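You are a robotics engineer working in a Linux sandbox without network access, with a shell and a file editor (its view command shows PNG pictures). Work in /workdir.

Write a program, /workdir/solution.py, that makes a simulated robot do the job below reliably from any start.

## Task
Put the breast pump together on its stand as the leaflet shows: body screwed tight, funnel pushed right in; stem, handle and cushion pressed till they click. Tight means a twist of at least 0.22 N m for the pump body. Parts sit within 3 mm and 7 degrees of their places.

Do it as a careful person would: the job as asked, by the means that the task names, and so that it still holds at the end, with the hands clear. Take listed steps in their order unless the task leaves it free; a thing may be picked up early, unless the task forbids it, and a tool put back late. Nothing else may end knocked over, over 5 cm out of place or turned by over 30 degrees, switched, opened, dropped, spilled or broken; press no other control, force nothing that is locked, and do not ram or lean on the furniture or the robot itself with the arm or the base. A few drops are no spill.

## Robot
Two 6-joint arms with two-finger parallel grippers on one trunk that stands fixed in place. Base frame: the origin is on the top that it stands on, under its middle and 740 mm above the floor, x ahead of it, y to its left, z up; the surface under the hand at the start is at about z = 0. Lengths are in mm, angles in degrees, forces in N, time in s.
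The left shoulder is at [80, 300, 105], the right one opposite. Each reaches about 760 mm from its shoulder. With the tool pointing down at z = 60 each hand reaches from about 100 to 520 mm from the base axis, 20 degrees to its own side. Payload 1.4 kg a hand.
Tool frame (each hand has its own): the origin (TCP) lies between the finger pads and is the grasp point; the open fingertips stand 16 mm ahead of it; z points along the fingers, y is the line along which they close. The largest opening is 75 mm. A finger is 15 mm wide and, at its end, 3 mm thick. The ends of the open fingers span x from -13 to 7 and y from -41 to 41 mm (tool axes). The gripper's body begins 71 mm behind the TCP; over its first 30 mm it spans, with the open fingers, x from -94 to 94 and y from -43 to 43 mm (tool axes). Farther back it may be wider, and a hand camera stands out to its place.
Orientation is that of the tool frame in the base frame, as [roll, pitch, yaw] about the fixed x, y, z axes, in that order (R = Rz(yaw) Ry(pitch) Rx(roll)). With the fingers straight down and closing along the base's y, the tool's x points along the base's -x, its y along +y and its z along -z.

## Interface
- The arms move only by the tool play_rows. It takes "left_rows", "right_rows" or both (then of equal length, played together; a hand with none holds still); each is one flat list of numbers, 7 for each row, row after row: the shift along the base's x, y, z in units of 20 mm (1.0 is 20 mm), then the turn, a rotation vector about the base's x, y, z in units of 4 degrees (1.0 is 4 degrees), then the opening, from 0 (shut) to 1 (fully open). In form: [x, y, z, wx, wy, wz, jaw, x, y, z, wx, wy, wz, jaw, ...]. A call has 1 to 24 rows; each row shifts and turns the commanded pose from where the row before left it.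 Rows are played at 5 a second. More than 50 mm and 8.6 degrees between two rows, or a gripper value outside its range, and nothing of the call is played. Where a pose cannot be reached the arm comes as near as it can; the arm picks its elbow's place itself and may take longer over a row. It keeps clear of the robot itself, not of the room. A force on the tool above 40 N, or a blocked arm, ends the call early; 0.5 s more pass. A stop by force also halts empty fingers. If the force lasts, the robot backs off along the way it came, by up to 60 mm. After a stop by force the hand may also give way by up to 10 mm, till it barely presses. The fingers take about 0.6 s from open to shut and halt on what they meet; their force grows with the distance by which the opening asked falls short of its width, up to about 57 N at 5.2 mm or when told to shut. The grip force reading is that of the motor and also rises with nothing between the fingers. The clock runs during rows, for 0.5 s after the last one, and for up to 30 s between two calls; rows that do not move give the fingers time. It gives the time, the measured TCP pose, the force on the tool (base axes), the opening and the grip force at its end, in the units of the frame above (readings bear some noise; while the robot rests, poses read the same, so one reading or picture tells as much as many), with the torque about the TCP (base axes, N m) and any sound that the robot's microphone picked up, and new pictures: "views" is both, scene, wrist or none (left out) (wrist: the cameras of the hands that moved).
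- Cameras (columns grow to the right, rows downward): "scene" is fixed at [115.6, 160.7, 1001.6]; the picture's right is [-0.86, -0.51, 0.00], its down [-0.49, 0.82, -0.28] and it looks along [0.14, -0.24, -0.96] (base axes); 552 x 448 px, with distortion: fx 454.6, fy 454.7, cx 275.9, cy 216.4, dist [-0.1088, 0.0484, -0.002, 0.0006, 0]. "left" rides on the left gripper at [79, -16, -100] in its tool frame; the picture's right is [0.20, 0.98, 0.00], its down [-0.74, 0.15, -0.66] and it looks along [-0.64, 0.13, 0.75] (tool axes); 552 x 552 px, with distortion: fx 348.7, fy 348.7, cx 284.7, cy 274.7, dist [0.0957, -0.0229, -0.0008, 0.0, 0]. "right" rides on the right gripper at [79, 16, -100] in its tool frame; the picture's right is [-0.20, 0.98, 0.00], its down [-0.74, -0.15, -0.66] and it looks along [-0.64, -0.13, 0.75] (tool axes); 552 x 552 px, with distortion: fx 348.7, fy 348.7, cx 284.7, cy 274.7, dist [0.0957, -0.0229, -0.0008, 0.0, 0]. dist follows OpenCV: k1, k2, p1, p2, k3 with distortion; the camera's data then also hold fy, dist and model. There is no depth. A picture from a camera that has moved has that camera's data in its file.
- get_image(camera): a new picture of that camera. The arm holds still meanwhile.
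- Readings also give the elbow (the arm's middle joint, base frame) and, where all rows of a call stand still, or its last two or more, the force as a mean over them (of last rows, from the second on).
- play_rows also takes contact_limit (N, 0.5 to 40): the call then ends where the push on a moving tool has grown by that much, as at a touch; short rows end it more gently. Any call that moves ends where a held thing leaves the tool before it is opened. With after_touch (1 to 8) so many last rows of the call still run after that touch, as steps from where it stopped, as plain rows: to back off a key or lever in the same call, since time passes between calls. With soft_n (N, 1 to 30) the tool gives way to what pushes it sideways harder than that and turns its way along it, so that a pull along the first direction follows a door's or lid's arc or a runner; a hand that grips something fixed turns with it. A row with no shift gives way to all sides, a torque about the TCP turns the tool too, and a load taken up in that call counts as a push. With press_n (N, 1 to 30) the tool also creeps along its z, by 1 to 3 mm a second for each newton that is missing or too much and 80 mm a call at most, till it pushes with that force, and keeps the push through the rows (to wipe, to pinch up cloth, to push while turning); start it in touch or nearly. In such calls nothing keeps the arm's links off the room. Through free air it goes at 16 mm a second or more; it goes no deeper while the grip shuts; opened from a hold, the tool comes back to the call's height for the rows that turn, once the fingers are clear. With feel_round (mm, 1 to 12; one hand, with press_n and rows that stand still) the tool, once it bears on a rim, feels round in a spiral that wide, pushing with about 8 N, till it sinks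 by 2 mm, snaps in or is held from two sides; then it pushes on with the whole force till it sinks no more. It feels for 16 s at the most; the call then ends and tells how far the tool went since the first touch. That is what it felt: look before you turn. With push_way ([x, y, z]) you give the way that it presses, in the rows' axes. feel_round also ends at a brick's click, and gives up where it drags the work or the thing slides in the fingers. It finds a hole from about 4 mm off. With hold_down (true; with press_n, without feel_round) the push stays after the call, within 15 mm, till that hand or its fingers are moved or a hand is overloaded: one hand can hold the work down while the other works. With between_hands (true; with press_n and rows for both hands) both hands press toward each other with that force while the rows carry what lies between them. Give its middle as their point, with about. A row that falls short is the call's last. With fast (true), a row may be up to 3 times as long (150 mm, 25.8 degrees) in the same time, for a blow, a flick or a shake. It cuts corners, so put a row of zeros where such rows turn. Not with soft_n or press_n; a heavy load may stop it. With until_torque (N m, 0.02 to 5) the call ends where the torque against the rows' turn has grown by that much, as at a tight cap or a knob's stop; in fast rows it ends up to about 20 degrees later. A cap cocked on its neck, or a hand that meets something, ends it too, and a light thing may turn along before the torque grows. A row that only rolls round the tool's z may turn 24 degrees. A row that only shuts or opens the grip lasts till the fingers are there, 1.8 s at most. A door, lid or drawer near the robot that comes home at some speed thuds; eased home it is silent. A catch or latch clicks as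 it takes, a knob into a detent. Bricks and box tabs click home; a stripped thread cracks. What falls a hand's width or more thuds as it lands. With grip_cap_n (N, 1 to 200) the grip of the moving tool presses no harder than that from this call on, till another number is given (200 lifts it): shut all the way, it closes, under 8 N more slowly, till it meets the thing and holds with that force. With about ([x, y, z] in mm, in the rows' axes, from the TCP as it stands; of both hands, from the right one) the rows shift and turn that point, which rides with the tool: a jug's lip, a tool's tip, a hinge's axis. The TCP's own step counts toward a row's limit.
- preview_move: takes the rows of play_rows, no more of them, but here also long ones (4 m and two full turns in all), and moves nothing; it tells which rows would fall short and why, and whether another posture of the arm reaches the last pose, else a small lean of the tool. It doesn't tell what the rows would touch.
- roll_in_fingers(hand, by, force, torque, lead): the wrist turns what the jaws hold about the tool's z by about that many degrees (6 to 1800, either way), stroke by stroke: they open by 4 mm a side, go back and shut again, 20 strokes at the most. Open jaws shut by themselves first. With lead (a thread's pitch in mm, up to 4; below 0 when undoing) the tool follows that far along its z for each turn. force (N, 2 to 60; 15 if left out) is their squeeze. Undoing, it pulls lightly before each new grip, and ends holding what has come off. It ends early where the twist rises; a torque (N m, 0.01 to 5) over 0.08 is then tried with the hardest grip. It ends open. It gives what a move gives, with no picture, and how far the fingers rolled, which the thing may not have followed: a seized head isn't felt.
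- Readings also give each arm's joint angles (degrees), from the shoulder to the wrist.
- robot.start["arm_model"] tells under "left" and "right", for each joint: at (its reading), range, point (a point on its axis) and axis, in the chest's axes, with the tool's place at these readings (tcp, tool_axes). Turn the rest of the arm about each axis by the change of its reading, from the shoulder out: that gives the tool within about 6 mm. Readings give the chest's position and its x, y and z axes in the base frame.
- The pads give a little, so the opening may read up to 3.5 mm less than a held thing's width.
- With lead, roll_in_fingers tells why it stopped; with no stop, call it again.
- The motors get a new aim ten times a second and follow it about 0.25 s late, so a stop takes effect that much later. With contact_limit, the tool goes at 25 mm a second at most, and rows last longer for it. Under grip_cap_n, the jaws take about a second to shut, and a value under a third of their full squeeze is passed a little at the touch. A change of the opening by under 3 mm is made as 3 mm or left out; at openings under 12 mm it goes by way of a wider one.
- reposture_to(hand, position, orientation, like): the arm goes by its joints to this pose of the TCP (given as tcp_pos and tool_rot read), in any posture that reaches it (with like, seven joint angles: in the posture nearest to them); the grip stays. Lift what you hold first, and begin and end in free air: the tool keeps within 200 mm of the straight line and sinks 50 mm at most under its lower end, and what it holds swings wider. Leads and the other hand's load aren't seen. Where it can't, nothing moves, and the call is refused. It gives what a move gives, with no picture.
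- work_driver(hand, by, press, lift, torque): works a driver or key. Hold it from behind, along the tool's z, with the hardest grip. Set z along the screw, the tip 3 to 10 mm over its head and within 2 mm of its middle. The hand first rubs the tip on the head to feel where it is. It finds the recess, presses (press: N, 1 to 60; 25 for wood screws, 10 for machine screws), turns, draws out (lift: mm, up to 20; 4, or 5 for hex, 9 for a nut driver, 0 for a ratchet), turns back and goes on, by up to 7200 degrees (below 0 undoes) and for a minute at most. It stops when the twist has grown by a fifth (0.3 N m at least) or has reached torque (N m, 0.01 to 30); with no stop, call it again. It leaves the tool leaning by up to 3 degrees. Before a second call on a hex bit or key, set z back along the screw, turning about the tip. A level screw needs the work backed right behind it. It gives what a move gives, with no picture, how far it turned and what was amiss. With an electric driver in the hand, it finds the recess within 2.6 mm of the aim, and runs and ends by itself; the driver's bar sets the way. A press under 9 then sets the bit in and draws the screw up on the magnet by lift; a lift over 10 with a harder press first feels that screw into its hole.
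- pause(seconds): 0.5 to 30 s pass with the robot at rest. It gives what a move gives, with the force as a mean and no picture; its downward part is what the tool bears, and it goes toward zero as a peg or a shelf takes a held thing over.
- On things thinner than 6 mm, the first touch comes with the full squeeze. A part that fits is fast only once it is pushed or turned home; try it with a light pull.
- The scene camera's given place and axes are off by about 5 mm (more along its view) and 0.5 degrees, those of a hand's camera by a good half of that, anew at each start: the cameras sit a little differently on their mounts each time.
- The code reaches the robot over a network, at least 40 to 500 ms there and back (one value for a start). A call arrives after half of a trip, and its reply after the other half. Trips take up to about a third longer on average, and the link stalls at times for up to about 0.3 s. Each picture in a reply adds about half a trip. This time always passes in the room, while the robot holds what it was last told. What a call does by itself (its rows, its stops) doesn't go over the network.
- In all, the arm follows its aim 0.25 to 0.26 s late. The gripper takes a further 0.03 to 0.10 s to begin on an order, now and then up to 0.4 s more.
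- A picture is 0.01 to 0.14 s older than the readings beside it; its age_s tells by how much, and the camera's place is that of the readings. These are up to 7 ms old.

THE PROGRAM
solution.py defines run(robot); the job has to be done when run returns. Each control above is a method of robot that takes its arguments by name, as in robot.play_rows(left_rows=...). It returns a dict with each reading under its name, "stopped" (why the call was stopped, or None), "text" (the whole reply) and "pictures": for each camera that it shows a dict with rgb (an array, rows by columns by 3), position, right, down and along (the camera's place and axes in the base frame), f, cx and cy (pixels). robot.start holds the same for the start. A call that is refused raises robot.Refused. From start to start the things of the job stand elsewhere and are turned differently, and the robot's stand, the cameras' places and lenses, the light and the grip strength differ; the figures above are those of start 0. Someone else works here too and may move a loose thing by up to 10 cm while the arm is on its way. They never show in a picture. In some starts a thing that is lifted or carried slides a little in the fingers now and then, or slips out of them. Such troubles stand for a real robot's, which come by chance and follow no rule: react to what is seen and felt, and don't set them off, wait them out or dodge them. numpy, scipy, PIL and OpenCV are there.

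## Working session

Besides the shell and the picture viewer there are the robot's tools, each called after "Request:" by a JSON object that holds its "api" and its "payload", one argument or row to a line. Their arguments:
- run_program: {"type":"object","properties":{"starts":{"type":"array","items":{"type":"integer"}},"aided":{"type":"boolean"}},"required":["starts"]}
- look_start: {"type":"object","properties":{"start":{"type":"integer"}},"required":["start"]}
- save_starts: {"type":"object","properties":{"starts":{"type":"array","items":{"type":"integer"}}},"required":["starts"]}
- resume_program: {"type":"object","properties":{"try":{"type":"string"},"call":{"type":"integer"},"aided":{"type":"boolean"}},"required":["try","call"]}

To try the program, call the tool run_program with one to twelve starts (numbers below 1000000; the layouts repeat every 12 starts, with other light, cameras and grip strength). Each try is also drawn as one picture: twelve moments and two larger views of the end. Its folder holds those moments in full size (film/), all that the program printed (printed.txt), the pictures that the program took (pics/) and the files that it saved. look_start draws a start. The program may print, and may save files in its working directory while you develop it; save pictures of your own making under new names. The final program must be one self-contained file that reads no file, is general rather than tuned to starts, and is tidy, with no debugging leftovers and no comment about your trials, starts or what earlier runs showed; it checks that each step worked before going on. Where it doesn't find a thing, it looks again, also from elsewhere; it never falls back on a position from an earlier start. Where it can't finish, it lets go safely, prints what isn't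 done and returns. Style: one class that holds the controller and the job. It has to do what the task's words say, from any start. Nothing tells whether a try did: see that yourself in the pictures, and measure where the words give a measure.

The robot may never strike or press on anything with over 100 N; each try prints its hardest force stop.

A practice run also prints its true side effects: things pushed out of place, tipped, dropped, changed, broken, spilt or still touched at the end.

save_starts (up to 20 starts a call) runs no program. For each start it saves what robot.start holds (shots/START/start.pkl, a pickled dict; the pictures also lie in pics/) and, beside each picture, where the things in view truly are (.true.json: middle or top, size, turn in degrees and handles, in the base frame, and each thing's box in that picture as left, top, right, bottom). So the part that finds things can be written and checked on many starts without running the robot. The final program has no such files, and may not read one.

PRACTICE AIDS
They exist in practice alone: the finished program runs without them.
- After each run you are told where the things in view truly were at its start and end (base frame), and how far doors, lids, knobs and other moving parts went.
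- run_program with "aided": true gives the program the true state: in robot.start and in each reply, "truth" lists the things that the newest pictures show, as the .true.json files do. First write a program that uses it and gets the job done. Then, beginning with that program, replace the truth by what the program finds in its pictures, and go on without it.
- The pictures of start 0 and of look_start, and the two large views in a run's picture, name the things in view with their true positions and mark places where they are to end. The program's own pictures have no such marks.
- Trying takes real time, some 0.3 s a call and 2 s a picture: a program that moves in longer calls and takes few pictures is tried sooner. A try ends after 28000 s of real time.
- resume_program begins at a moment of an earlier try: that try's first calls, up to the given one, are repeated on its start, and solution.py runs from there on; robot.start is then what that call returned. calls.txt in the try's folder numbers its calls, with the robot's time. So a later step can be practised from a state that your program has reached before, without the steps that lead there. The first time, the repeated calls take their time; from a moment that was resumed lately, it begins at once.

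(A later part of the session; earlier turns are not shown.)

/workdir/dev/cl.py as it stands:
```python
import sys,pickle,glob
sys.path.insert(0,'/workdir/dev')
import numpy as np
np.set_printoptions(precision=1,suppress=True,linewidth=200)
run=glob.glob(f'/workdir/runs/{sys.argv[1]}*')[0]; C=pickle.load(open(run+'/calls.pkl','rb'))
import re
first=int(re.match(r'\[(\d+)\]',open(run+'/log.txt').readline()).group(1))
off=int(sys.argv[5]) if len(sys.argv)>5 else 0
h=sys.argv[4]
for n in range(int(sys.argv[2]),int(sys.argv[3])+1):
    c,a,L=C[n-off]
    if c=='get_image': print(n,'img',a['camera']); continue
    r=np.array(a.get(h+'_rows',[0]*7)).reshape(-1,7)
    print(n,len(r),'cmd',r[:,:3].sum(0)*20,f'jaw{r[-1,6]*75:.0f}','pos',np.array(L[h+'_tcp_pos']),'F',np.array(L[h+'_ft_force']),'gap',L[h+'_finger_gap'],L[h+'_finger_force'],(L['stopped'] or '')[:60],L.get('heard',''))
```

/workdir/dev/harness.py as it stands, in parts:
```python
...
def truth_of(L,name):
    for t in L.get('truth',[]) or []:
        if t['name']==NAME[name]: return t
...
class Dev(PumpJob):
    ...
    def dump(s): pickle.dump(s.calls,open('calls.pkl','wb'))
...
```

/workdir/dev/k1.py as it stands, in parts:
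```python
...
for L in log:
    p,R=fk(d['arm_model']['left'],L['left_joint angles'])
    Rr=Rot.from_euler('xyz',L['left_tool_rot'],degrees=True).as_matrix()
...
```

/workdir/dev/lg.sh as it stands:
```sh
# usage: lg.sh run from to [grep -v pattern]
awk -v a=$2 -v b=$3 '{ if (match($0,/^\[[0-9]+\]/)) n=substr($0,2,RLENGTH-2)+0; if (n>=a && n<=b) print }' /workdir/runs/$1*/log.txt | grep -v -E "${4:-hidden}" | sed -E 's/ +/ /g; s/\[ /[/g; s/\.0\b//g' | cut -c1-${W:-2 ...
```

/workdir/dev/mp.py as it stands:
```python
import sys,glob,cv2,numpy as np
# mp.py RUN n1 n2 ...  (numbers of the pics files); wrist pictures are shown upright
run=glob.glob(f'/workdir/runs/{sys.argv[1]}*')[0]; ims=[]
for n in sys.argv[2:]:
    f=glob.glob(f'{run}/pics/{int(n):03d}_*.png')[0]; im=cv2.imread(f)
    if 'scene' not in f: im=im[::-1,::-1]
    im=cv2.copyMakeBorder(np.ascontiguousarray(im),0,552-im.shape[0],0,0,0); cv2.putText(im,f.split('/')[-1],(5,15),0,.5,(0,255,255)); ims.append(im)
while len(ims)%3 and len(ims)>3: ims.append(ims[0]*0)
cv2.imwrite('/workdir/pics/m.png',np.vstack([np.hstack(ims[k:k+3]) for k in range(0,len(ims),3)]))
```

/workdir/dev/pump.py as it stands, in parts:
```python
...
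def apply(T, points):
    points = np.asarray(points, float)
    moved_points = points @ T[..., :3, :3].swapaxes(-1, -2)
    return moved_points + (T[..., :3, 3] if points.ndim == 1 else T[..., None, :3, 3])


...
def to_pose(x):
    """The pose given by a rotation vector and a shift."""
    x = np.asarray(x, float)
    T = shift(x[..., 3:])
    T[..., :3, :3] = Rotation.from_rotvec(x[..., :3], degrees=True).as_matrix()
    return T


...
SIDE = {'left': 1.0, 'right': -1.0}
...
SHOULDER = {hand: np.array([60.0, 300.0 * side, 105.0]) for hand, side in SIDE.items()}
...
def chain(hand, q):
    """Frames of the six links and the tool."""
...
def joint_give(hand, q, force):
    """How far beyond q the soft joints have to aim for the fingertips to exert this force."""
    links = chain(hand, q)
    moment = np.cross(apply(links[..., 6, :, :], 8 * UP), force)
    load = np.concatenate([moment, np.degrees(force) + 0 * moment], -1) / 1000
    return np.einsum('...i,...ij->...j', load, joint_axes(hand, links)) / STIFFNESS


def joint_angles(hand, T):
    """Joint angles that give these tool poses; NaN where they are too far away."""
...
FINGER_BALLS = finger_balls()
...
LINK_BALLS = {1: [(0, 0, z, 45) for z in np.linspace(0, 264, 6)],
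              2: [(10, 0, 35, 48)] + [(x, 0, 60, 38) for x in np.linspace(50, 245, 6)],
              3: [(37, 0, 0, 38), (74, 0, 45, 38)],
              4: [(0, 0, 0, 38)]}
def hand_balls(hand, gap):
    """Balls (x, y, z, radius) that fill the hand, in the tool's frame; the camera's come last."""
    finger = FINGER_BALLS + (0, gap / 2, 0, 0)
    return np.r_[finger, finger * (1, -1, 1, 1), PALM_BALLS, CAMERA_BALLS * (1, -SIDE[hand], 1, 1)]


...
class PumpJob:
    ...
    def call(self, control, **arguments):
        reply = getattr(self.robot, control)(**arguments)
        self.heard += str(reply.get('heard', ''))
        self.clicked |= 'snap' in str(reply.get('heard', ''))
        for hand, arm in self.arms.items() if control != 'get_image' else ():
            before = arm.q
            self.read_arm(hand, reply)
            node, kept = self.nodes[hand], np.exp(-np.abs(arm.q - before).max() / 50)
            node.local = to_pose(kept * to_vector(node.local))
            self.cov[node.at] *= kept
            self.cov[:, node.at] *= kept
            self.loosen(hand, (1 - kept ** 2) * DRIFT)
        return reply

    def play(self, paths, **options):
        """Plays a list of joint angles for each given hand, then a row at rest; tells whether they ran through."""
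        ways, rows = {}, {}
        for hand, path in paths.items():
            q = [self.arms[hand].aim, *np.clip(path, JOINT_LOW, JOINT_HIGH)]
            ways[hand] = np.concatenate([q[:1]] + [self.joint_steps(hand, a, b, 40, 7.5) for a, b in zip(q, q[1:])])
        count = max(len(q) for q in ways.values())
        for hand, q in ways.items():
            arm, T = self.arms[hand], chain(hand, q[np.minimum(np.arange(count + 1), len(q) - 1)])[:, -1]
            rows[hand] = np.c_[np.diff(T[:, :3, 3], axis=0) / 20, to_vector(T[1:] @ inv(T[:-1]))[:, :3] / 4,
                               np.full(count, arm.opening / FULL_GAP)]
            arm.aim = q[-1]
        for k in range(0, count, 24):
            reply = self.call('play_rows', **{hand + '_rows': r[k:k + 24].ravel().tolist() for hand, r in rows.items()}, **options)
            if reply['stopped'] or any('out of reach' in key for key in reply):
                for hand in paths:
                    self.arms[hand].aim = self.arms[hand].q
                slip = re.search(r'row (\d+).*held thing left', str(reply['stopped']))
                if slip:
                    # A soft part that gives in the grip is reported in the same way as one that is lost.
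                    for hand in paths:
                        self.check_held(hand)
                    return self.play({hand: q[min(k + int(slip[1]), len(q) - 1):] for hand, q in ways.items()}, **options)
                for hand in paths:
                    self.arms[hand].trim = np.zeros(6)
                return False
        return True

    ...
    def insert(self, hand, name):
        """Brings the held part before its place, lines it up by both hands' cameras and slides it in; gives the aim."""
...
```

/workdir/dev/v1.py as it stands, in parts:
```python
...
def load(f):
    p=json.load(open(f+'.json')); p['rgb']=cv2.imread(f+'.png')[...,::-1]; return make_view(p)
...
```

View /workdir/runs/052_start79/film/04_145s.png

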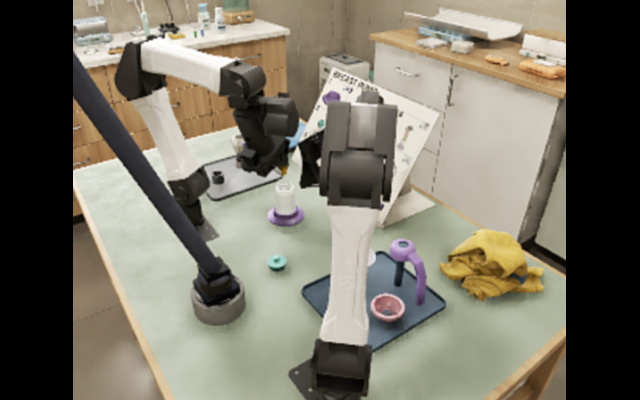

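```bash
cd /workdir; python3 - <<'X'
import pickle,numpy as np
np.set_printoptions(precision=2,suppress=True,linewidth=200)
C=pickle.load(open('runs/052_start79/calls.pkl','rb'))
c,a,L=C[87]; print(L['text']); print([k for k in L]); print(np.array(a['left_rows']).reshape(-1,7), {k:v for k,v in a.items() if 'rows' not in k})
for n in (84,87,88,100,101,102): print(n,C[n][2].get('time'))
X
```

```text
time: 158.3
left_tcp_pos: [267.3, 186.8, 128.3]
left_tool_rot: [-179.7, -14.7, 26.3]
left_ft_force: [0.5, -1.7, 1.8]
left_wrist_torque: [-0.03, -0.05, 0.0]
left_finger_gap: 11.2
left_finger_force: 10.7
left_joint angles: [49.0, -16.7, 0.0, 121.8, 71.4, 104.3, -105.1]
left_elbow: [23.1, 341.8, 358.0]
right_tcp_pos: [303.1, 93.5, 138.9]
right_tool_rot: [175.9, 58.5, -71.7]
right_ft_force: [-1.4, -1.2, -0.6]
right_wrist_torque: [0.05, 0.01, -0.03]
right_finger_gap: 74.9
right_finger_force: 0.1
right_joint angles: [44.3, 22.0, 0.0, 87.0, 40.4, 37.2, -50.9]
right_elbow: [144.9, -217.2, 350.0]
left joints allow a turn about the tool's z of: [10.0, 0.0]
chest position: [0.1, 0.1, 105.2]
chest axes: [[1.0, 0.0, 0.0], [0.0, 1.0, 0.0], [0.0, 0.0, 1.0]]
['stopped', 'text', 'time', 'left_tcp_pos', 'left_tool_rot', 'left_ft_force', 'left_wrist_torque', 'left_finger_gap', 'left_finger_force', 'left_joint angles', 'left_elbow', 'right_tcp_pos', 'right_tool_rot', 'right_ft_force', 'right_wrist_torque', 'right_finger_gap', 'right_finger_force', 'right_joint angles', 'right_elbow', "left joints allow a turn about the tool's z of", 'chest position', 'chest axes', 'truth', 'pictures']
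[[ 0.02  0.04 -0.09 -0.06  0.08  0.07  0.  ]
 [-0.    0.   -0.09  0.    0.    0.    0.  ]
 [-0.    0.   -0.09  0.    0.    0.    0.  ]
 [-0.    0.   -0.09  0.    0.    0.    0.  ]
 [-0.    0.   -0.09  0.    0.    0.    0.  ]
 [-0.    0.   -0.09  0.    0.    0.    0.  ]
 [-0.    0.   -0.09  0.    0.    0.    0.  ]
 [-0.    0.   -0.09  0.    0.    0.    0.  ]
 [-0.    0.   -0.09  0.    0.    0.    0.  ]
 [ 0.    0.    0.    0.    0.    0.    0.  ]] {}
84 154.7
87 158.3
88 160.1
100 None
101 173.2
102 174.8
```

```bash
cd /workdir; python3 - <<'X'
import pickle,sys,glob,numpy as np
sys.path.insert(0,'dev')
from pump import *
np.set_printoptions(precision=1,suppress=True,linewidth=200)
C=pickle.load(open('runs/052_start79/calls.pkl','rb'))
k="left joints allow a turn about the tool's z of"
print([(n,C[n][2].get(k)) for n in range(72,125) if C[n][0]!='get_image'][:30])
print(C[0][2]['arm_model']['left'] if 0 else [j['range'] for j in C[0][2]['arm_model']['left']['joints']] if 'joints' in C[0][2]['arm_model']['left'] else C[0][2]['arm_model']['left'])
# drift between the integrated command and the measured pose, all runs
def pose(L,h):
    return to_pose(np.r_[Rotation.from_euler('xyz',L[h+'_tool_rot'],degrees=True).as_rotvec(degrees=True),L[h+'_tcp_pos']])
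for d in sorted(glob.glob('runs/052_*')+glob.glob('runs/045_*')):
    C=pickle.load(open(d+'/calls.pkl','rb')); out=[]
    for h in SIDE:
        p=np.array(C[0][2][h+'_tcp_pos']); e=[]
        for n,(c,a,L) in enumerate(C[1:],1):
            if c!='play_rows': continue
            if h+'_rows' in a: p=p+np.array(a[h+'_rows']).reshape(-1,7)[:,:3].sum(0)*20
            if h+'_rows' in a and (L['stopped'] or any('out of reach' in k for k in L)): p=np.array(L[h+'_tcp_pos'])
            if h+'_rows' in a: e.append(np.r_[n,np.array(L[h+'_tcp_pos'])-p])
        e=np.array(e)
        out.append(h[0]+' '+' '.join(str(np.median(x[:,1:],0).round().astype(int)).replace('  ',' ') for x in np.array_split(e,4)))
    print(d[5:],*out)
X
```

```text
[(72, [10.0, -240.0]), (74, None), (76, [10.0, -240.0]), (77, [10.0, -240.0]), (78, [10.0, -240.0]), (81, [10.0, -240.0]), (82, [10.0, -240.0]), (83, [10.0, -240.0]), (84, [10.0, -10.0]), (87, [10.0, 0.0]), (88, [10.0, -240.0]), (89, [10.0, -240.0]), (90, [10.0, -240.0]), (91, [10.0, -240.0]), (92, [10.0, -240.0]), (95, [10.0, -240.0]), (96, [10.0, -240.0]), (97, [10.0, -240.0]), (98, [10.0, -10.0]), (101, [10.0, 0.0]), (102, [10.0, -240.0]), (103, [10.0, -240.0]), (104, [10.0, -240.0]), (105, [10.0, -240.0]), (106, [10.0, -240.0]), (107, [10.0, -240.0]), (108, [10.0, -240.0]), (109, [10.0, -240.0]), (110, [10.0, -240.0]), (113, [10.0, -240.0])]
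{'at': [0.25, 25.01, 0.01, 72.18, 82.85, 89.85, 0.41], 'range': [[-148.0, 173.0], [-88.0, 118.0], [0.0, 0.0], [2.0, 175.0], [-88.0, 88.0], [2.0, 178.0], [-118.0, 118.0]], 'point': [[60.0, 300.0, -40.9], [80.0, 299.9, 0.0], [80.0, 299.9, 0.0], [191.6, 299.4, 239.3], [442.2, 298.3, 268.2], [481.6, 298.2, 194.2], [442.1, 298.3, 158.9]], 'axis': [[0.0, 0.0, -1.0], [0.0043, 1.0, 0.0], [0.0, 0.0, 0.0], [0.0043, 1.0, 0.0], [0.0043, 1.0, 0.0], [1.0, -0.0043, -0.0005], [0.0005, 0.0026, 1.0]], 'slides': [False, False, False, False, False, False, False], 'tcp': [398.0, 297.8, 27.9], 'tool_axes': [[-1.0, -0.0028, 0.0005], [-0.0028, 1.0, -0.0026], [-0.0005, -0.0026, -1.0]]}
045_start56 l [-1 0 0] [ 0 1 -1] [0 1 1] [2 1 0] r [ 0 -1 0] [ 0 -1 0] [ 0 -1 0] [ 0 -3 -1]
045_start57 l [-1 1 -1] [-1 0 -1] [-1 1 -2] [ 1 1 -2] r [ 0 -1 1] [-1 0 1] [-1 0 0] [-1 -1 0]
045_start58 l [0 1 0] [0 1 0] [1 1 0] [ 0 0 -1] r [ 1 -1 0] [ 1 -1 1] [0 0 0] [2 0 1]
045_start59 l [0 0 0] [-1 0 -1] [ 0 1 -1] [-1 1 0] r [ 1 -1 0] [-1 -3 1] [-1 -2 2] [0 0 0]
045_start60 l [-1 0 -1] [-1 1 -1] [0 2 0] [-1 2 0] r [ 0 -1 0] [ 0 0 -1] [ 1 0 -2] [ 0 -1 -1]
045_start61 l [0 0 0] [ 0 -1 0] [-1 -1 -1] [ 0 0 -1] r [ 0 -1 0] [ 0 -2 0] [ 0 -2 -1] [-1 -1 0]
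045_start62 l [0 0 0] [0 1 0] [-1 1 -1] [1 1 1] r [-1 -1 -1] [-1 -1 -1] [-3 -2 -2] [-1 0 -1]
045_start63 l [0 0 0] [ 0 -1 0] [0 1 0] [ 1 -1 0] r [ 0 -1 0] [0 0 0] [0 0 0] [ 0 -1 0]
045_start64 l [ 0 1 -1] [1 0 0] [ 2 0 -1] [ 2 0 -1] r [ 0 -1 0] [0 0 0] [-2 -2 0] [-2 -3 -3]
045_start65 l [0 1 0] [1 0 0] [2 1 1] [3 0 1] r [0 0 0] [0 0 0] [0 0 0] [ 0 -2 1]
045_start66 l [0 1 0] [ 0 1 -1] [-1 1 -1] [0 1 0] r [-1 0 0] [-1 0 0] [0 1 0] [ 0 2 -1]
045_start67 l [-1 0 0] [1 0 0] [1 0 0] [ 1 -1 -1] r [0 0 0] [ 0 -1 -1] [1 1 3] [ 1 -1 -2]
052_start68 l [0 1 0] [ 0 0 -1] [-1 2 0] [-1 3 0] r [-1 -1 0] [ 0 -1 0] [ 0 0 -1] [0 0 0]
052_start69 l [ 0 0 -1] [ 0 0 -1] [ 0 1 -2] [ 1 1 -1] r [1 0 0] [ 0 0 -1] [ 0 0 -1] [ 1 0 -1]
052_start70 l [ 0 0 -1] [ 1 0 -1] [ 1 1 -1] [2 2 0] r [0 0 0] [ 0 -1 0] [0 0 0] [ 1 1 -1]
052_start71 l [0 0 0] [1 1 0] [1 1 0] [1 2 0] r [0 1 0] [0 0 0] [-1 0 0] [0 1 0]
052_start72 l [0 0 0] [ 0 2 -1] [ 1 2 -1] [ 2 3 -1] r [ 0 -1 0] [-1 0 0] [-1 -1 -1] [-1 -2 0]
052_start73 l [0 1 0] [0 0 0] [0 0 0] [ 1 0 -1] r [ 0 -1 1] [ 0 -1 1] [ 0 -1 1] [0 0 0]
052_start74 l [-1 0 0] [ 0 0 -1] [ 1 -1 -1] [ 2 0 -2] r [ 1 -1 0] [ 0 -1 0] [ 0 -2 0] [-1 -2 -2]
052_start75 l [-1 0 0] [ 0 -1 0] [2 0 1] [0 0 0] r [-1 0 -1] [ 0 -1 0] [ 0 -1 0] [ 1 -2 0]
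052_start76 l [1 1 0] [1 0 0] [2 2 0] [2 2 0] r [0 0 1] [0 0 1] [1 0 0] [2 0 1]
052_start77 l [-1 1 0] [2 2 0] [ 1 2 -1] [ 2 2 -1] r [ 0 -1 0] [1 0 1] [ 1 -1 2] [2 0 3]
052_start78 l [ 1 0 -1] [ 1 1 -1] [ 1 1 -1] [ 1 1 -1] r [-1 0 0] [0 0 0] [ 1 -1 0] [ 3 -1 1]
052_start79 l [ 1 1 17] [ 0 3 17] [ 0 5 16] [-1 5 16] r [ 1 -1 0] [0 0 0] [1 0 0] [-1 1 0]
```

```bash
cd /workdir; python3 - <<'X'
import pickle,sys,glob,numpy as np
sys.path.insert(0,'dev')
from pump import *
np.set_printoptions(precision=1,suppress=True,linewidth=200)
def pose(L,h):
    return to_pose(np.r_[Rotation.from_euler('xyz',L[h+'_tool_rot'],degrees=True).as_rotvec(degrees=True),L[h+'_tcp_pos']])
C=pickle.load(open('runs/052_start73/calls.pkl','rb'))
for n in range(253,261):
    c,a,L=C[n]
    if c!='play_rows': continue
    print(n,list(a),'read',np.array(L['right_joint angles']),'mine',joint_angles('right',pose(L,'right')),L['right_tcp_pos'],'left',L['left_tcp_pos'])
    if n==257:
        T=pose(C[256][2],'right')
        for r in np.array(a['right_rows']).reshape(-1,7):
            R=to_pose(np.r_[r[3:6]*4,0,0,0]); p=T[:3,3]+r[:3]*20; T=R@T; T[:3,3]=p
            print('     ',joint_angles('right',T),p,'wrist r',round(norm((apply(T,(-44,0,-166.3))-SHOULDER['right'])[:2])))
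X
```

```text
253 ['right_rows', 'grip_cap_n'] read [ 13.8  26.2   0.  113.4  69.   34.9  58.4] mine [ 13.8  26.2 113.4  68.9  34.9  58.4] [269.6, -85.8, 83.7] left [260.4, -71.3, 204.6]
254 ['right_rows'] read [ 13.9  25.    0.  112.   71.4  34.9  58.5] mine [ 13.9  25.  112.1  71.4  34.8  58.6] [270.9, -84.9, 95.4] left [260.4, -71.3, 204.6]
255 ['left_rows'] read [ 13.9  25.    0.  112.   71.4  34.9  58.5] mine [ 13.9  24.9 112.1  71.4  34.8  58.6] [270.8, -84.9, 95.5] left [235.4, 348.4, 230.0]
256 ['right_rows'] read [ 23.4 -20.6   0.   82.6  80.3 124.4  55.9] mine [ 23.4 -20.7  82.7  80.2 124.4  55.8] [303.0, -264.2, 321.8] left [235.3, 348.4, 229.8]
257 ['right_rows'] read [ 36.7 -36.2   0.   65.3  88.2 170.1  58.8] mine [-142.3  -20.    66.8  193.1    9.  -118.3] [189.8, -399.6, 477.1] left [235.3, 348.4, 229.7]
      [ 24.5 -22.6  80.9  80.5 129.3  56. ] [ 297.4 -276.6  342.2] wrist r 144
      [ 25.5 -24.4  79.2  80.8 134.1  56.2] [ 290.  -289.7  362.6] wrist r 128
      [ 26.4 -26.3  77.4  81.  139.   56.3] [ 280.8 -303.5  382.7] wrist r 111
      [ 27.4 -28.2  75.8  81.1 143.8  56.4] [ 269.8 -318.1  402.2] wrist r 93
      [ 28.3 -30.1  74.1  81.1 148.6  56.3] [ 256.9 -333.5  420.9] wrist r 75
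      [ 29.  -32.1  72.6  80.9 153.2  56.1] [ 242.3 -349.8  438.4] wrist r 56
      [ 29.5 -34.3  71.3  80.2 157.6  55.4] [ 226.  -366.8  454.6] wrist r 37
      [ 28.5 -37.1  71.   77.2 160.5  52.8] [ 208.2 -384.7  469. ] wrist r 17
      [-127.9  -35.5   65.5   86.3    9.5    9.8] [ 189.  -403.3  481.6] wrist r 4
      [-142.9  -15.5   62.1  191.1    3.6 -108.8] [ 168.6 -422.6  492. ] wrist r 24
      [-142.9  -15.5   62.1  191.1    3.6 -108.8] [ 168.6 -422.6  492. ] wrist r 24
      [-136.3  -15.1   45.3  161.6    3.8  -67.9] [ 186.4 -405.1  482.3] wrist r 8
      [ 27.  -39.7  73.2  71.7 157.8  43.2] [ 202.5 -387.4  471.4] wrist r 8
      [ 33.2 -36.6  72.   77.7 159.2  46. ] [ 217.  -369.6  459.4] wrist r 24
      [ 35.  -34.8  73.   79.  156.3  44.8] [ 229.9 -351.8  446.6] wrist r 39
      [ 36.1 -33.4  74.3  79.4 152.8  42.8] [ 241.1 -334.2  432.9] wrist r 54
      [ 37.  -32.   75.9  79.3 149.1  40.4] [ 250.6 -316.8  418.5] wrist r 69
      [ 37.8 -30.7  77.5  79.1 145.3  37.9] [ 258.5 -299.7  403.5] wrist r 83
      [ 38.5 -29.4  79.1  78.8 141.5  35.2] [ 264.8 -283.1  388. ] wrist r 97
      [ 39.3 -28.1  80.8  78.4 137.6  32.6] [ 269.5 -266.9  372.1] wrist r 110
      [ 40.  -26.8  82.5  78.  133.8  29.9] [ 272.6 -251.3  356. ] wrist r 123
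      [ 40.6 -25.6  84.3  77.6 129.9  27.1] [ 274.3 -236.3  339.7] wrist r 135
      [ 41.3 -24.3  86.   77.1 126.   24.4] [ 274.5 -221.9  323.3] wrist r 147
      [ 42.  -23.1  87.7  76.7 122.   21.6] [ 273.4 -208.2  306.9] wrist r 158
259 ['right_rows'] read [ 39.2 -40.7   0.   70.3  90.4 166.7  44.6] mine [-140.6  -21.    73.5  187.3   13.2 -135.1] [176.9, -404.4, 449.7] left [235.3, 348.4, 229.6]
260 ['right_rows'] read [ 37.9 -45.5   0.   76.3  87.2 161.2  30.2] mine [-141.9  -22.3   79.9  184.2   18.7 -149.5] [167.4, -406.9, 427.6] left [235.3, 348.4, 229.6]
```

```bash
cd /workdir; cat > /tmp/g.py <<'X'
import pickle,sys,glob,numpy as np
sys.path.insert(0,'/workdir/dev')
from pump import *
np.set_printoptions(precision=1,suppress=True,linewidth=200)
def pose(L,h):
    return to_pose(np.r_[Rotation.from_euler('xyz',L[h+'_tool_rot'],degrees=True).as_rotvec(degrees=True),L[h+'_tcp_pos']])
def balls(h,q,gap):
    links=chain(h,q); g=[(links[k],np.array(b,float),f'L{k}') for k,b in LINK_BALLS.items()]
    hb=hand_balls(h,gap); n=2*len(FINGER_BALLS)
    g+=[(links[6],hb[:n],'fing'),(links[6],hb[n:-4],'palm'),(links[6],hb[-4:],'cam')]
    return np.concatenate([apply(T,b[:,:3]) for T,b,_ in g]),np.concatenate([b[:,3] for _,b,_ in g]),sum([[n]*len(b) for _,b,n in g],[])
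rows=[]
for d in sorted(glob.glob('/workdir/runs/052_*')+glob.glob('/workdir/runs/045_*')+glob.glob('/workdir/runs/049_*')):
    C=pickle.load(open(d+'/calls.pkl','rb'))
    for n,(c,a,L) in enumerate(C):
        if c!='play_rows': continue
        B={h:balls(h,joint_angles(h,pose(L,h)),L[h+'_finger_gap']) for h in SIDE}
        D=cdist(B['left'][0],B['right'][0])-B['left'][1][:,None]-B['right'][1]
        if np.isnan(D).any(): continue
        i,j=np.unravel_index(D.argmin(),D.shape)
        for h in SIDE:
            al=L.get(h+" joints allow a turn about the tool's z of")
            if al and h+'_rows' in a: rows.append((d[-11:],n,h,D.min(),B['left'][2][i]+'-'+B['right'][2][j],al,L[h+'_joint angles'][6],L['stopped']))
pickle.dump(rows,open('/tmp/rows.pkl','wb'))
seen=set()
for r in rows:
    room=118-abs(r[6])
    if min(map(abs,r[5]))<=10 and (max(map(abs,r[5]))<=20 or room>40) and (r[0],r[1]//25) not in seen:
        seen.add((r[0],r[1]//25)); print(r[0],r[1],r[2],round(r[3]),*r[4:7])
print(np.histogram([r[3] for r in rows],[-10,0,5,10,15,20,30,40,60,1000])[0])
X
python3 /tmp/g.py | head -70
```

```text
045_start58 206 right 222 fing-cam [10.0, -10.0] 106.5
045_start58 225 right 40 fing-cam [10.0, -10.0] 106.4
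045_start59 346 left 186 fing-fing [70.0, -10.0] -42.8
045_start59 353 left 190 fing-fing [70.0, -10.0] -43.6
045_start62 190 left 260 fing-fing [40.0, 0.0] -76.7
045_start62 275 right 461 L1-cam [90.0, -10.0] 30.4
045_start63 319 right 428 L2-L2 [70.0, -10.0] 35.1
045_start63 325 right 430 L1-L1 [60.0, -10.0] 34.6
045_start66 211 right 139 fing-cam [10.0, -20.0] 103.3
045_start66 243 right 17 fing-cam [10.0, -20.0] 102.9
045_start66 413 left 354 L2-L1 [150.0, -10.0] -2.7
045_start67 172 right 16 cam-L3 [40.0, 0.0] 70.1
045_start67 175 right 13 cam-L3 [50.0, 0.0] 68.8
045_start67 220 right 18 cam-L3 [40.0, 0.0] 69.7
045_start67 257 left 462 cam-L2 [0.0, 0.0] 29.2
049_start62 71 right 8 fing-L3 [90.0, 0.0] 32.1
052_start68 391 left 43 fing-L2 [0.0, -110.0] 4.2
052_start70 218 right 223 fing-fing [10.0, -10.0] 105.7
052_start70 225 right 230 fing-fing [10.0, -10.0] 104.9
052_start70 250 right 49 fing-cam [10.0, -10.0] 105.6
052_start71 153 left 366 cam-fing [10.0, -20.0] 91.0
052_start71 360 left 184 fing-fing [70.0, -10.0] -43.2
052_start71 392 left 28 L3-fing [10.0, -40.0] 70.4
052_start73 257 right 446 L2-L2 [60.0, -10.0] 58.8
052_start74 295 right 461 L1-cam [90.0, -10.0] 30.5
052_start74 300 right 463 L1-cam [90.0, -10.0] 31.3
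052_start75 300 right 422 L2-L2 [60.0, -10.0] 34.8
052_start79 84 left 24 L3-fing [10.0, -10.0] -104.7
052_start79 101 left 22 L3-fing [10.0, 0.0] -104.0
052_start79 507 left 19 L3-fing [10.0, 0.0] -106.1
[   2   13   18   35   90  505 1373 1735 5722]
```

```bash
cd /workdir; cat > /tmp/g2.py <<'X'
exec(open('/tmp/g.py').read().split('rows=[]')[0])
for run,n in (('052_start79',83),('052_start79',84),('052_start79',87),('045_start67',175),('049_start62',71)):
    C=pickle.load(open(f'/workdir/runs/{run}/calls.pkl','rb')); L=C[n][2]
    B={h:balls(h,joint_angles(h,pose(L,h)),L[h+'_finger_gap']) for h in SIDE}
    D=cdist(B['left'][0],B['right'][0])-B['left'][1][:,None]-B['right'][1]
    out={}
    for i,a in enumerate(B['left'][2]):
        for j,b in enumerate(B['right'][2]):
            if D[i,j]<out.get((a,b),[60])[0]: out[a,b]=(round(D[i,j]),B['left'][0][i].round(),B['right'][0][j].round())
    print(run,n,L['left_tcp_pos'],L['right_tcp_pos'],L['stopped']); [print('   ',k,*v) for k,v in sorted(out.items(),key=lambda kv:kv[1][0])[:5]]
X
python3 /tmp/g2.py; python3 dev/mp.py 052_start79 105 106
```

```text
052_start79 83 [265.2, 186.5, 144.5] [302.8, 93.4, 139.1] None
    ('L3', 'fing') 31 [218. 112. 296.] [264.  71. 246.]
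    ('L3', 'palm') 41 [218. 112. 296.] [279.  67. 249.]
    ('palm', 'fing') 45 [222. 135. 212.] [262.  71. 205.]
    ('palm', 'palm') 59 [246. 147. 220.] [279.  67. 249.]
052_start79 84 [266.5, 186.5, 133.9] [302.9, 93.4, 139.1] None
    ('L3', 'fing') 24 [220. 112. 285.] [264.  71. 246.]
    ('L3', 'palm') 34 [220. 112. 285.] [279.  67. 249.]
    ('palm', 'fing') 44 [223. 135. 202.] [262.  71. 205.]
    ('fing', 'fing') 57 [234. 149. 173.] [262.  89. 151.]
052_start79 87 [267.3, 186.8, 128.3] [303.1, 93.5, 138.9] None
    ('L3', 'fing') 22 [221. 115. 281.] [264.  72. 246.]
    ('L3', 'palm') 33 [221. 115. 281.] [279.  67. 249.]
    ('palm', 'fing') 44 [224. 136. 197.] [262.  71. 205.]
    ('fing', 'fing') 56 [235. 149. 168.] [262.  89. 151.]
045_start67 175 [230.7, 344.5, 228.3] [271.5, 172.1, 192.3] None
    ('cam', 'L3') 13 [119. 300. 290.] [127. 229. 286.]
    ('fing', 'fing') 37 [222. 285. 282.] [237. 232. 286.]
    ('fing', 'palm') 47 [222. 285. 282.] [226. 220. 287.]
    ('L1', 'L3') 53 [  9. 285. 246.] [127. 229. 286.]
    ('cam', 'L4') 56 [119. 300. 290.] [121. 186. 275.]
049_start62 71 [223.9, -192.0, 175.1] [273.0, -348.4, 86.8] None
    ('fing', 'L3') 8 [ 197. -247.  274.] [ 212. -300.  279.]
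    ('palm', 'L3') 16 [ 206. -236.  281.] [ 212. -300.  279.]
    ('fing', 'L2') 17 [ 197. -247.  274.] [ 195. -300.  311.]
    ('fing', 'L4') 21 [ 197. -247.  274.] [ 230. -300.  246.]
    ('palm', 'L2') 24 [ 206. -236.  281.] [ 195. -300.  311.]
```

```bash
cd /workdir; cat > /tmp/g3.py <<'X'
exec(open('/tmp/g.py').read().split('rows=[]')[0])
R=[]
for d in sorted(glob.glob('/workdir/runs/052_*')+glob.glob('/workdir/runs/045_*')):
    C=pickle.load(open(d+'/calls.pkl','rb'))
    for h in SIDE:
        T=pose(C[0][2],h)
        for n,(c,a,L) in enumerate(C[1:],1):
            if c!='play_rows' or h+'_rows' not in a: continue
            for r in np.array(a[h+'_rows']).reshape(-1,7):
                p=T[:3,3]+r[:3]*20; T=to_pose(np.r_[r[3:6]*4,0,0,0])@T; T[:3,3]=p
            if L['stopped'] or any('out of reach' in k for k in L): T=pose(L,h); continue
            q=joint_angles(h,pose(L,h)); F=np.array(L[h+'_ft_force']); e=joint_angles(h,T)-q
            R.append((d[-11:],n,h,norm(F),np.abs(e[:3]).max(),np.abs((e-joint_give(h,q,-F))[:3]).max(),norm(T[:3,3]-L[h+'_tcp_pos']),np.abs(e[3:]).max()))
ok=[r for r in R if not r[0].endswith(('79','73'))]
A=np.array([r[3:] for r in ok])
for lo,hi in((0,4),(4,8),(8,15),(15,50)):
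    k=(A[:,0]>=lo)&(A[:,0]<hi); print(lo,hi,k.sum(),'e',np.percentile(A[k,1],[50,99,100]).round(2),'res',np.percentile(A[k,2],[50,99,100]).round(2),'mm',np.percentile(A[k,3],[50,99,100]),'wrist',np.percentile(A[k,4],[50,99,100]))
print([(r[1],round(r[3],1),round(r[4],2),round(r[6],1)) for r in R if r[0].endswith('79') and r[2]=='left' and 83<r[1]<104])
print(sorted([(round(r[4],2),r[0],r[1],round(r[3])) for r in ok if r[3]<8])[-8:])
X
python3 /tmp/g3.py
```

```text
0 4 6243 e [0.4 1.7 3.8] res [0.4 1.6 3.9] mm [ 1.7  5.7 17.9] wrist [0.4 2.  4.3]
4 8 1608 e [0.5 2.  3.7] res [0.5 2.  3.4] mm [ 2.4 17.1 21.4] wrist [0.6 4.  4.7]
8 15 582 e [0.7 1.8 2.7] res [0.5 1.9 3.1] mm [10.4 23.8 29.6] wrist [2.  5.3 6. ]
15 50 266 e [1.1 2.  2.7] res [0.6 1.9 2.5] mm [17.4 40.1 46.4] wrist [2.9 8.1 8.5]
[(84, np.float64(1.8), np.float64(0.53), np.float64(1.8)), (87, np.float64(2.5), np.float64(1.98), np.float64(9.9)), (88, np.float64(2.7), np.float64(1.79), np.float64(7.5)), (89, np.float64(4.8), np.float64(2.05), np.float64(8.0)), (90, np.float64(0.9), np.float64(2.16), np.float64(8.3)), (91, np.float64(2.1), np.float64(2.01), np.float64(8.2)), (92, np.float64(2.2), np.float64(2.02), np.float64(8.0)), (95, np.float64(1.9), np.float64(1.99), np.float64(8.3)), (96, np.float64(1.0), np.float64(1.73), np.float64(8.4)), (97, np.float64(2.3), np.float64(1.74), np.float64(8.0)), (98, np.float64(2.1), np.float64(1.95), np.float64(9.0)), (101, np.float64(3.9), np.float64(3.99), np.float64(19.0)), (102, np.float64(2.4), np.float64(3.76), np.float64(17.2)), (103, np.float64(1.9), np.float64(4.01), np.float64(17.9))]
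[(np.float64(2.9), '052_start78', 337, 1), (np.float64(2.99), '045_start57', 285, 6), (np.float64(3.11), '045_start60', 443, 5), (np.float64(3.33), '045_start67', 175, 8), (np.float64(3.36), '045_start67', 463, 1), (np.float64(3.39), '052_start70', 220, 4), (np.float64(3.67), '045_start59', 353, 7), (np.float64(3.83), '045_start67', 587, 2)]
```

```bash
cd /workdir; python3 - <<'X'
import pickle,sys,numpy as np
sys.path.insert(0,'dev')
from harness import *
C=pickle.load(open('runs/052_start68/calls.pkl','rb'))
for n in range(338,380):
    t=truth_of(C[n][2],'handle')
    if t and C[n][0]=='get_image': print(n,C[n][1],{k:v for k,v in t.items() if k not in('name','box')})
X
python3 dev/cl.py 052_start68 338 344 right; ls runs/052_start68/pics | grep png | awk -F_ '$1>=370 && $1<=430' | tr '\n' ' '; W=170 sh dev/lg.sh 052_start68 346 376 'stand|tray'
```

```text
342 {'camera': 'right'} {'centre': [426.0, -381.0, 97.0], 'size': [94.0, 49.0, 104.0], 'yaw': -101.0, 'tilt': 0, 'foot_top_z': [45.0, 149.0]}
345 {'camera': 'scene'} {'centre': [375.0, -490.0, 45.0], 'size': [94.0, 49.0, 104.0], 'yaw': 82.0, 'tilt': 156, 'foot_top_z': [-22.0, 112.0]}
347 {'camera': 'right'} {'centre': [375.0, -490.0, 45.0], 'size': [94.0, 49.0, 104.0], 'yaw': 82.0, 'tilt': 156, 'foot_top_z': [-22.0, 112.0]}
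348 {'camera': 'scene'} {'centre': [375.0, -490.0, 45.0], 'size': [94.0, 49.0, 104.0], 'yaw': 82.0, 'tilt': 156, 'foot_top_z': [-22.0, 112.0]}
353 {'camera': 'right'} {'centre': [375.0, -490.0, 45.0], 'size': [94.0, 49.0, 104.0], 'yaw': 82.0, 'tilt': 156, 'foot_top_z': [-22.0, 112.0]}
354 {'camera': 'scene'} {'centre': [375.0, -490.0, 45.0], 'size': [94.0, 49.0, 104.0], 'yaw': 82.0, 'tilt': 156, 'foot_top_z': [-22.0, 112.0]}
361 {'camera': 'left'} {'centre': [375.0, -490.0, 45.0], 'size': [94.0, 49.0, 104.0], 'yaw': 82.0, 'tilt': 156, 'foot_top_z': [-22.0, 112.0]}
362 {'camera': 'scene'} {'centre': [375.0, -490.0, 45.0], 'size': [94.0, 49.0, 104.0], 'yaw': 82.0, 'tilt': 156, 'foot_top_z': [-22.0, 112.0]}
365 {'camera': 'left'} {'centre': [375.0, -490.0, 45.0], 'size': [94.0, 49.0, 104.0], 'yaw': 82.0, 'tilt': 156, 'foot_top_z': [-22.0, 112.0]}
366 {'camera': 'scene'} {'centre': [375.0, -490.0, 45.0], 'size': [94.0, 49.0, 104.0], 'yaw': 82.0, 'tilt': 156, 'foot_top_z': [-22.0, 112.0]}
368 {'camera': 'left'} {'centre': [375.0, -490.0, 45.0], 'size': [94.0, 49.0, 104.0], 'yaw': 82.0, 'tilt': 156, 'foot_top_z': [-22.0, 112.0]}
369 {'camera': 'scene'} {'centre': [375.0, -490.0, 45.0], 'size': [94.0, 49.0, 104.0], 'yaw': 82.0, 'tilt': 156, 'foot_top_z': [-22.0, 112.0]}
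372 {'camera': 'right'} {'centre': [375.0, -490.0, 45.0], 'size': [94.0, 49.0, 104.0], 'yaw': 82.0, 'tilt': 156, 'foot_top_z': [-22.0, 112.0]}
373 {'camera': 'scene'} {'centre': [375.0, -490.0, 45.0], 'size': [94.0, 49.0, 104.0], 'yaw': 82.0, 'tilt': 156, 'foot_top_z': [-22.0, 112.0]}
375 {'camera': 'right'} {'centre': [375.0, -490.0, 45.0], 'size': [94.0, 49.0, 104.0], 'yaw': 82.0, 'tilt': 156, 'foot_top_z': [-22.0, 112.0]}
377 {'camera': 'scene'} {'centre': [375.0, -490.0, 45.0], 'size': [94.0, 49.0, 104.0], 'yaw': 82.0, 'tilt': 156, 'foot_top_z': [-22.0, 112.0]}
379 {'camera': 'right'} {'centre': [375.0, -490.0, 45.0], 'size': [94.0, 49.0, 104.0], 'yaw': 82.0, 'tilt': 156, 'foot_top_z': [-22.0, 112.0]}
338 2 cmd [-0.4 -0.3  0.3] jaw75 pos [ 430.7 -349.9  105.8] F [-2.4 -0.9  0.3] gap 74.8 0.0  
339 2 cmd [-0.3 -0.3  0.3] jaw75 pos [ 430.  -350.8  106.2] F [-2.7 -0.1 -1.4] gap 74.8 0.1  
340 4 cmd [0. 0. 0.] jaw0 pos [ 429.7 -351.6  106.2] F [1.8 0.7 0.7] gap 48.8 58.6  
341 6 cmd [-1.9 -1.2 39.8] jaw0 pos [ 427.4 -352.2  146.4] F [-2.9  0.3 -2.8] gap 48.8 58.7  
342 img right
343 24 cmd [-93.7 292.8 188.9] jaw0 pos [ 387.2 -350.8  227.8] F [2.5 0.1 1.7] gap 0.0 45.0 stopped in row 4 (right hand): the held thing left the tool; 
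344 12 cmd [-160.1    5.9    4.6] jaw0 pos [ 226.6 -344.3  231.9] F [ 0.3 -0.3  1.1] gap 0.0 44.9  
370_scene.png 373_right.png 375_right.png 377_right.png 383_right.png 386_scene.png 388_right.png 389_scene.png 394_right.png 395_scene.png 402_left.png 403_scene.png 406_left.png 407_scene.png 409_left.png 410_scene.png 413_right.png 414_scene.png 416_right.png 418_scene.png 420_right.png 421_scene.png 426_right.png 427_scene.png [347] find right handle 0.02/0.16
[348] find scene handle 0.00/0.00
[353] find right handle 0.00/0.00
[354] find scene handle 0.42/0.35
[361] find left handle 0.00/0.30
[362] find scene handle 0.44/0.34
[365] find left handle 0.00/0.00
[366] find scene handle 0.00/0.00
[368] find left handle 0.00/0.00
[369] find scene handle 0.00/0.00
[372] find right handle 0.03/0.13
[373] find scene handle 0.51/0.39
[373] FOUND handle scene 0.51 [349. -487.3 81. ] true [375, -490, 45] z[-22, 112] t156 y82 err [-28.3 -19.7 6. ] t0 y-96
[375] find right handle 0.06/0.11
[375] right handle q0.07 s1.00 sur0 [-0.2 -0.3 0.7 0.1 -0.4 -0.1] d199 r-0.1 e[-28.3 -19.7 6. ] t156
[375] right handle q0.11 s1.00 sur7 [-1.3 1.2 7. 11.7 -26.7 -0.3] d199 r-6.5 e[-28.3 -19.7 6. ] t156
[375] TROUBLE the handle is not where it was [('mount', 1897), ('put_in', 1858), ('pick', 1467), ('examine', 1279), ('miss', 1319)]
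```

```bash
cd /workdir; python3 dev/mp.py 052_start68 383 386 420
```

```text
(no output)
```

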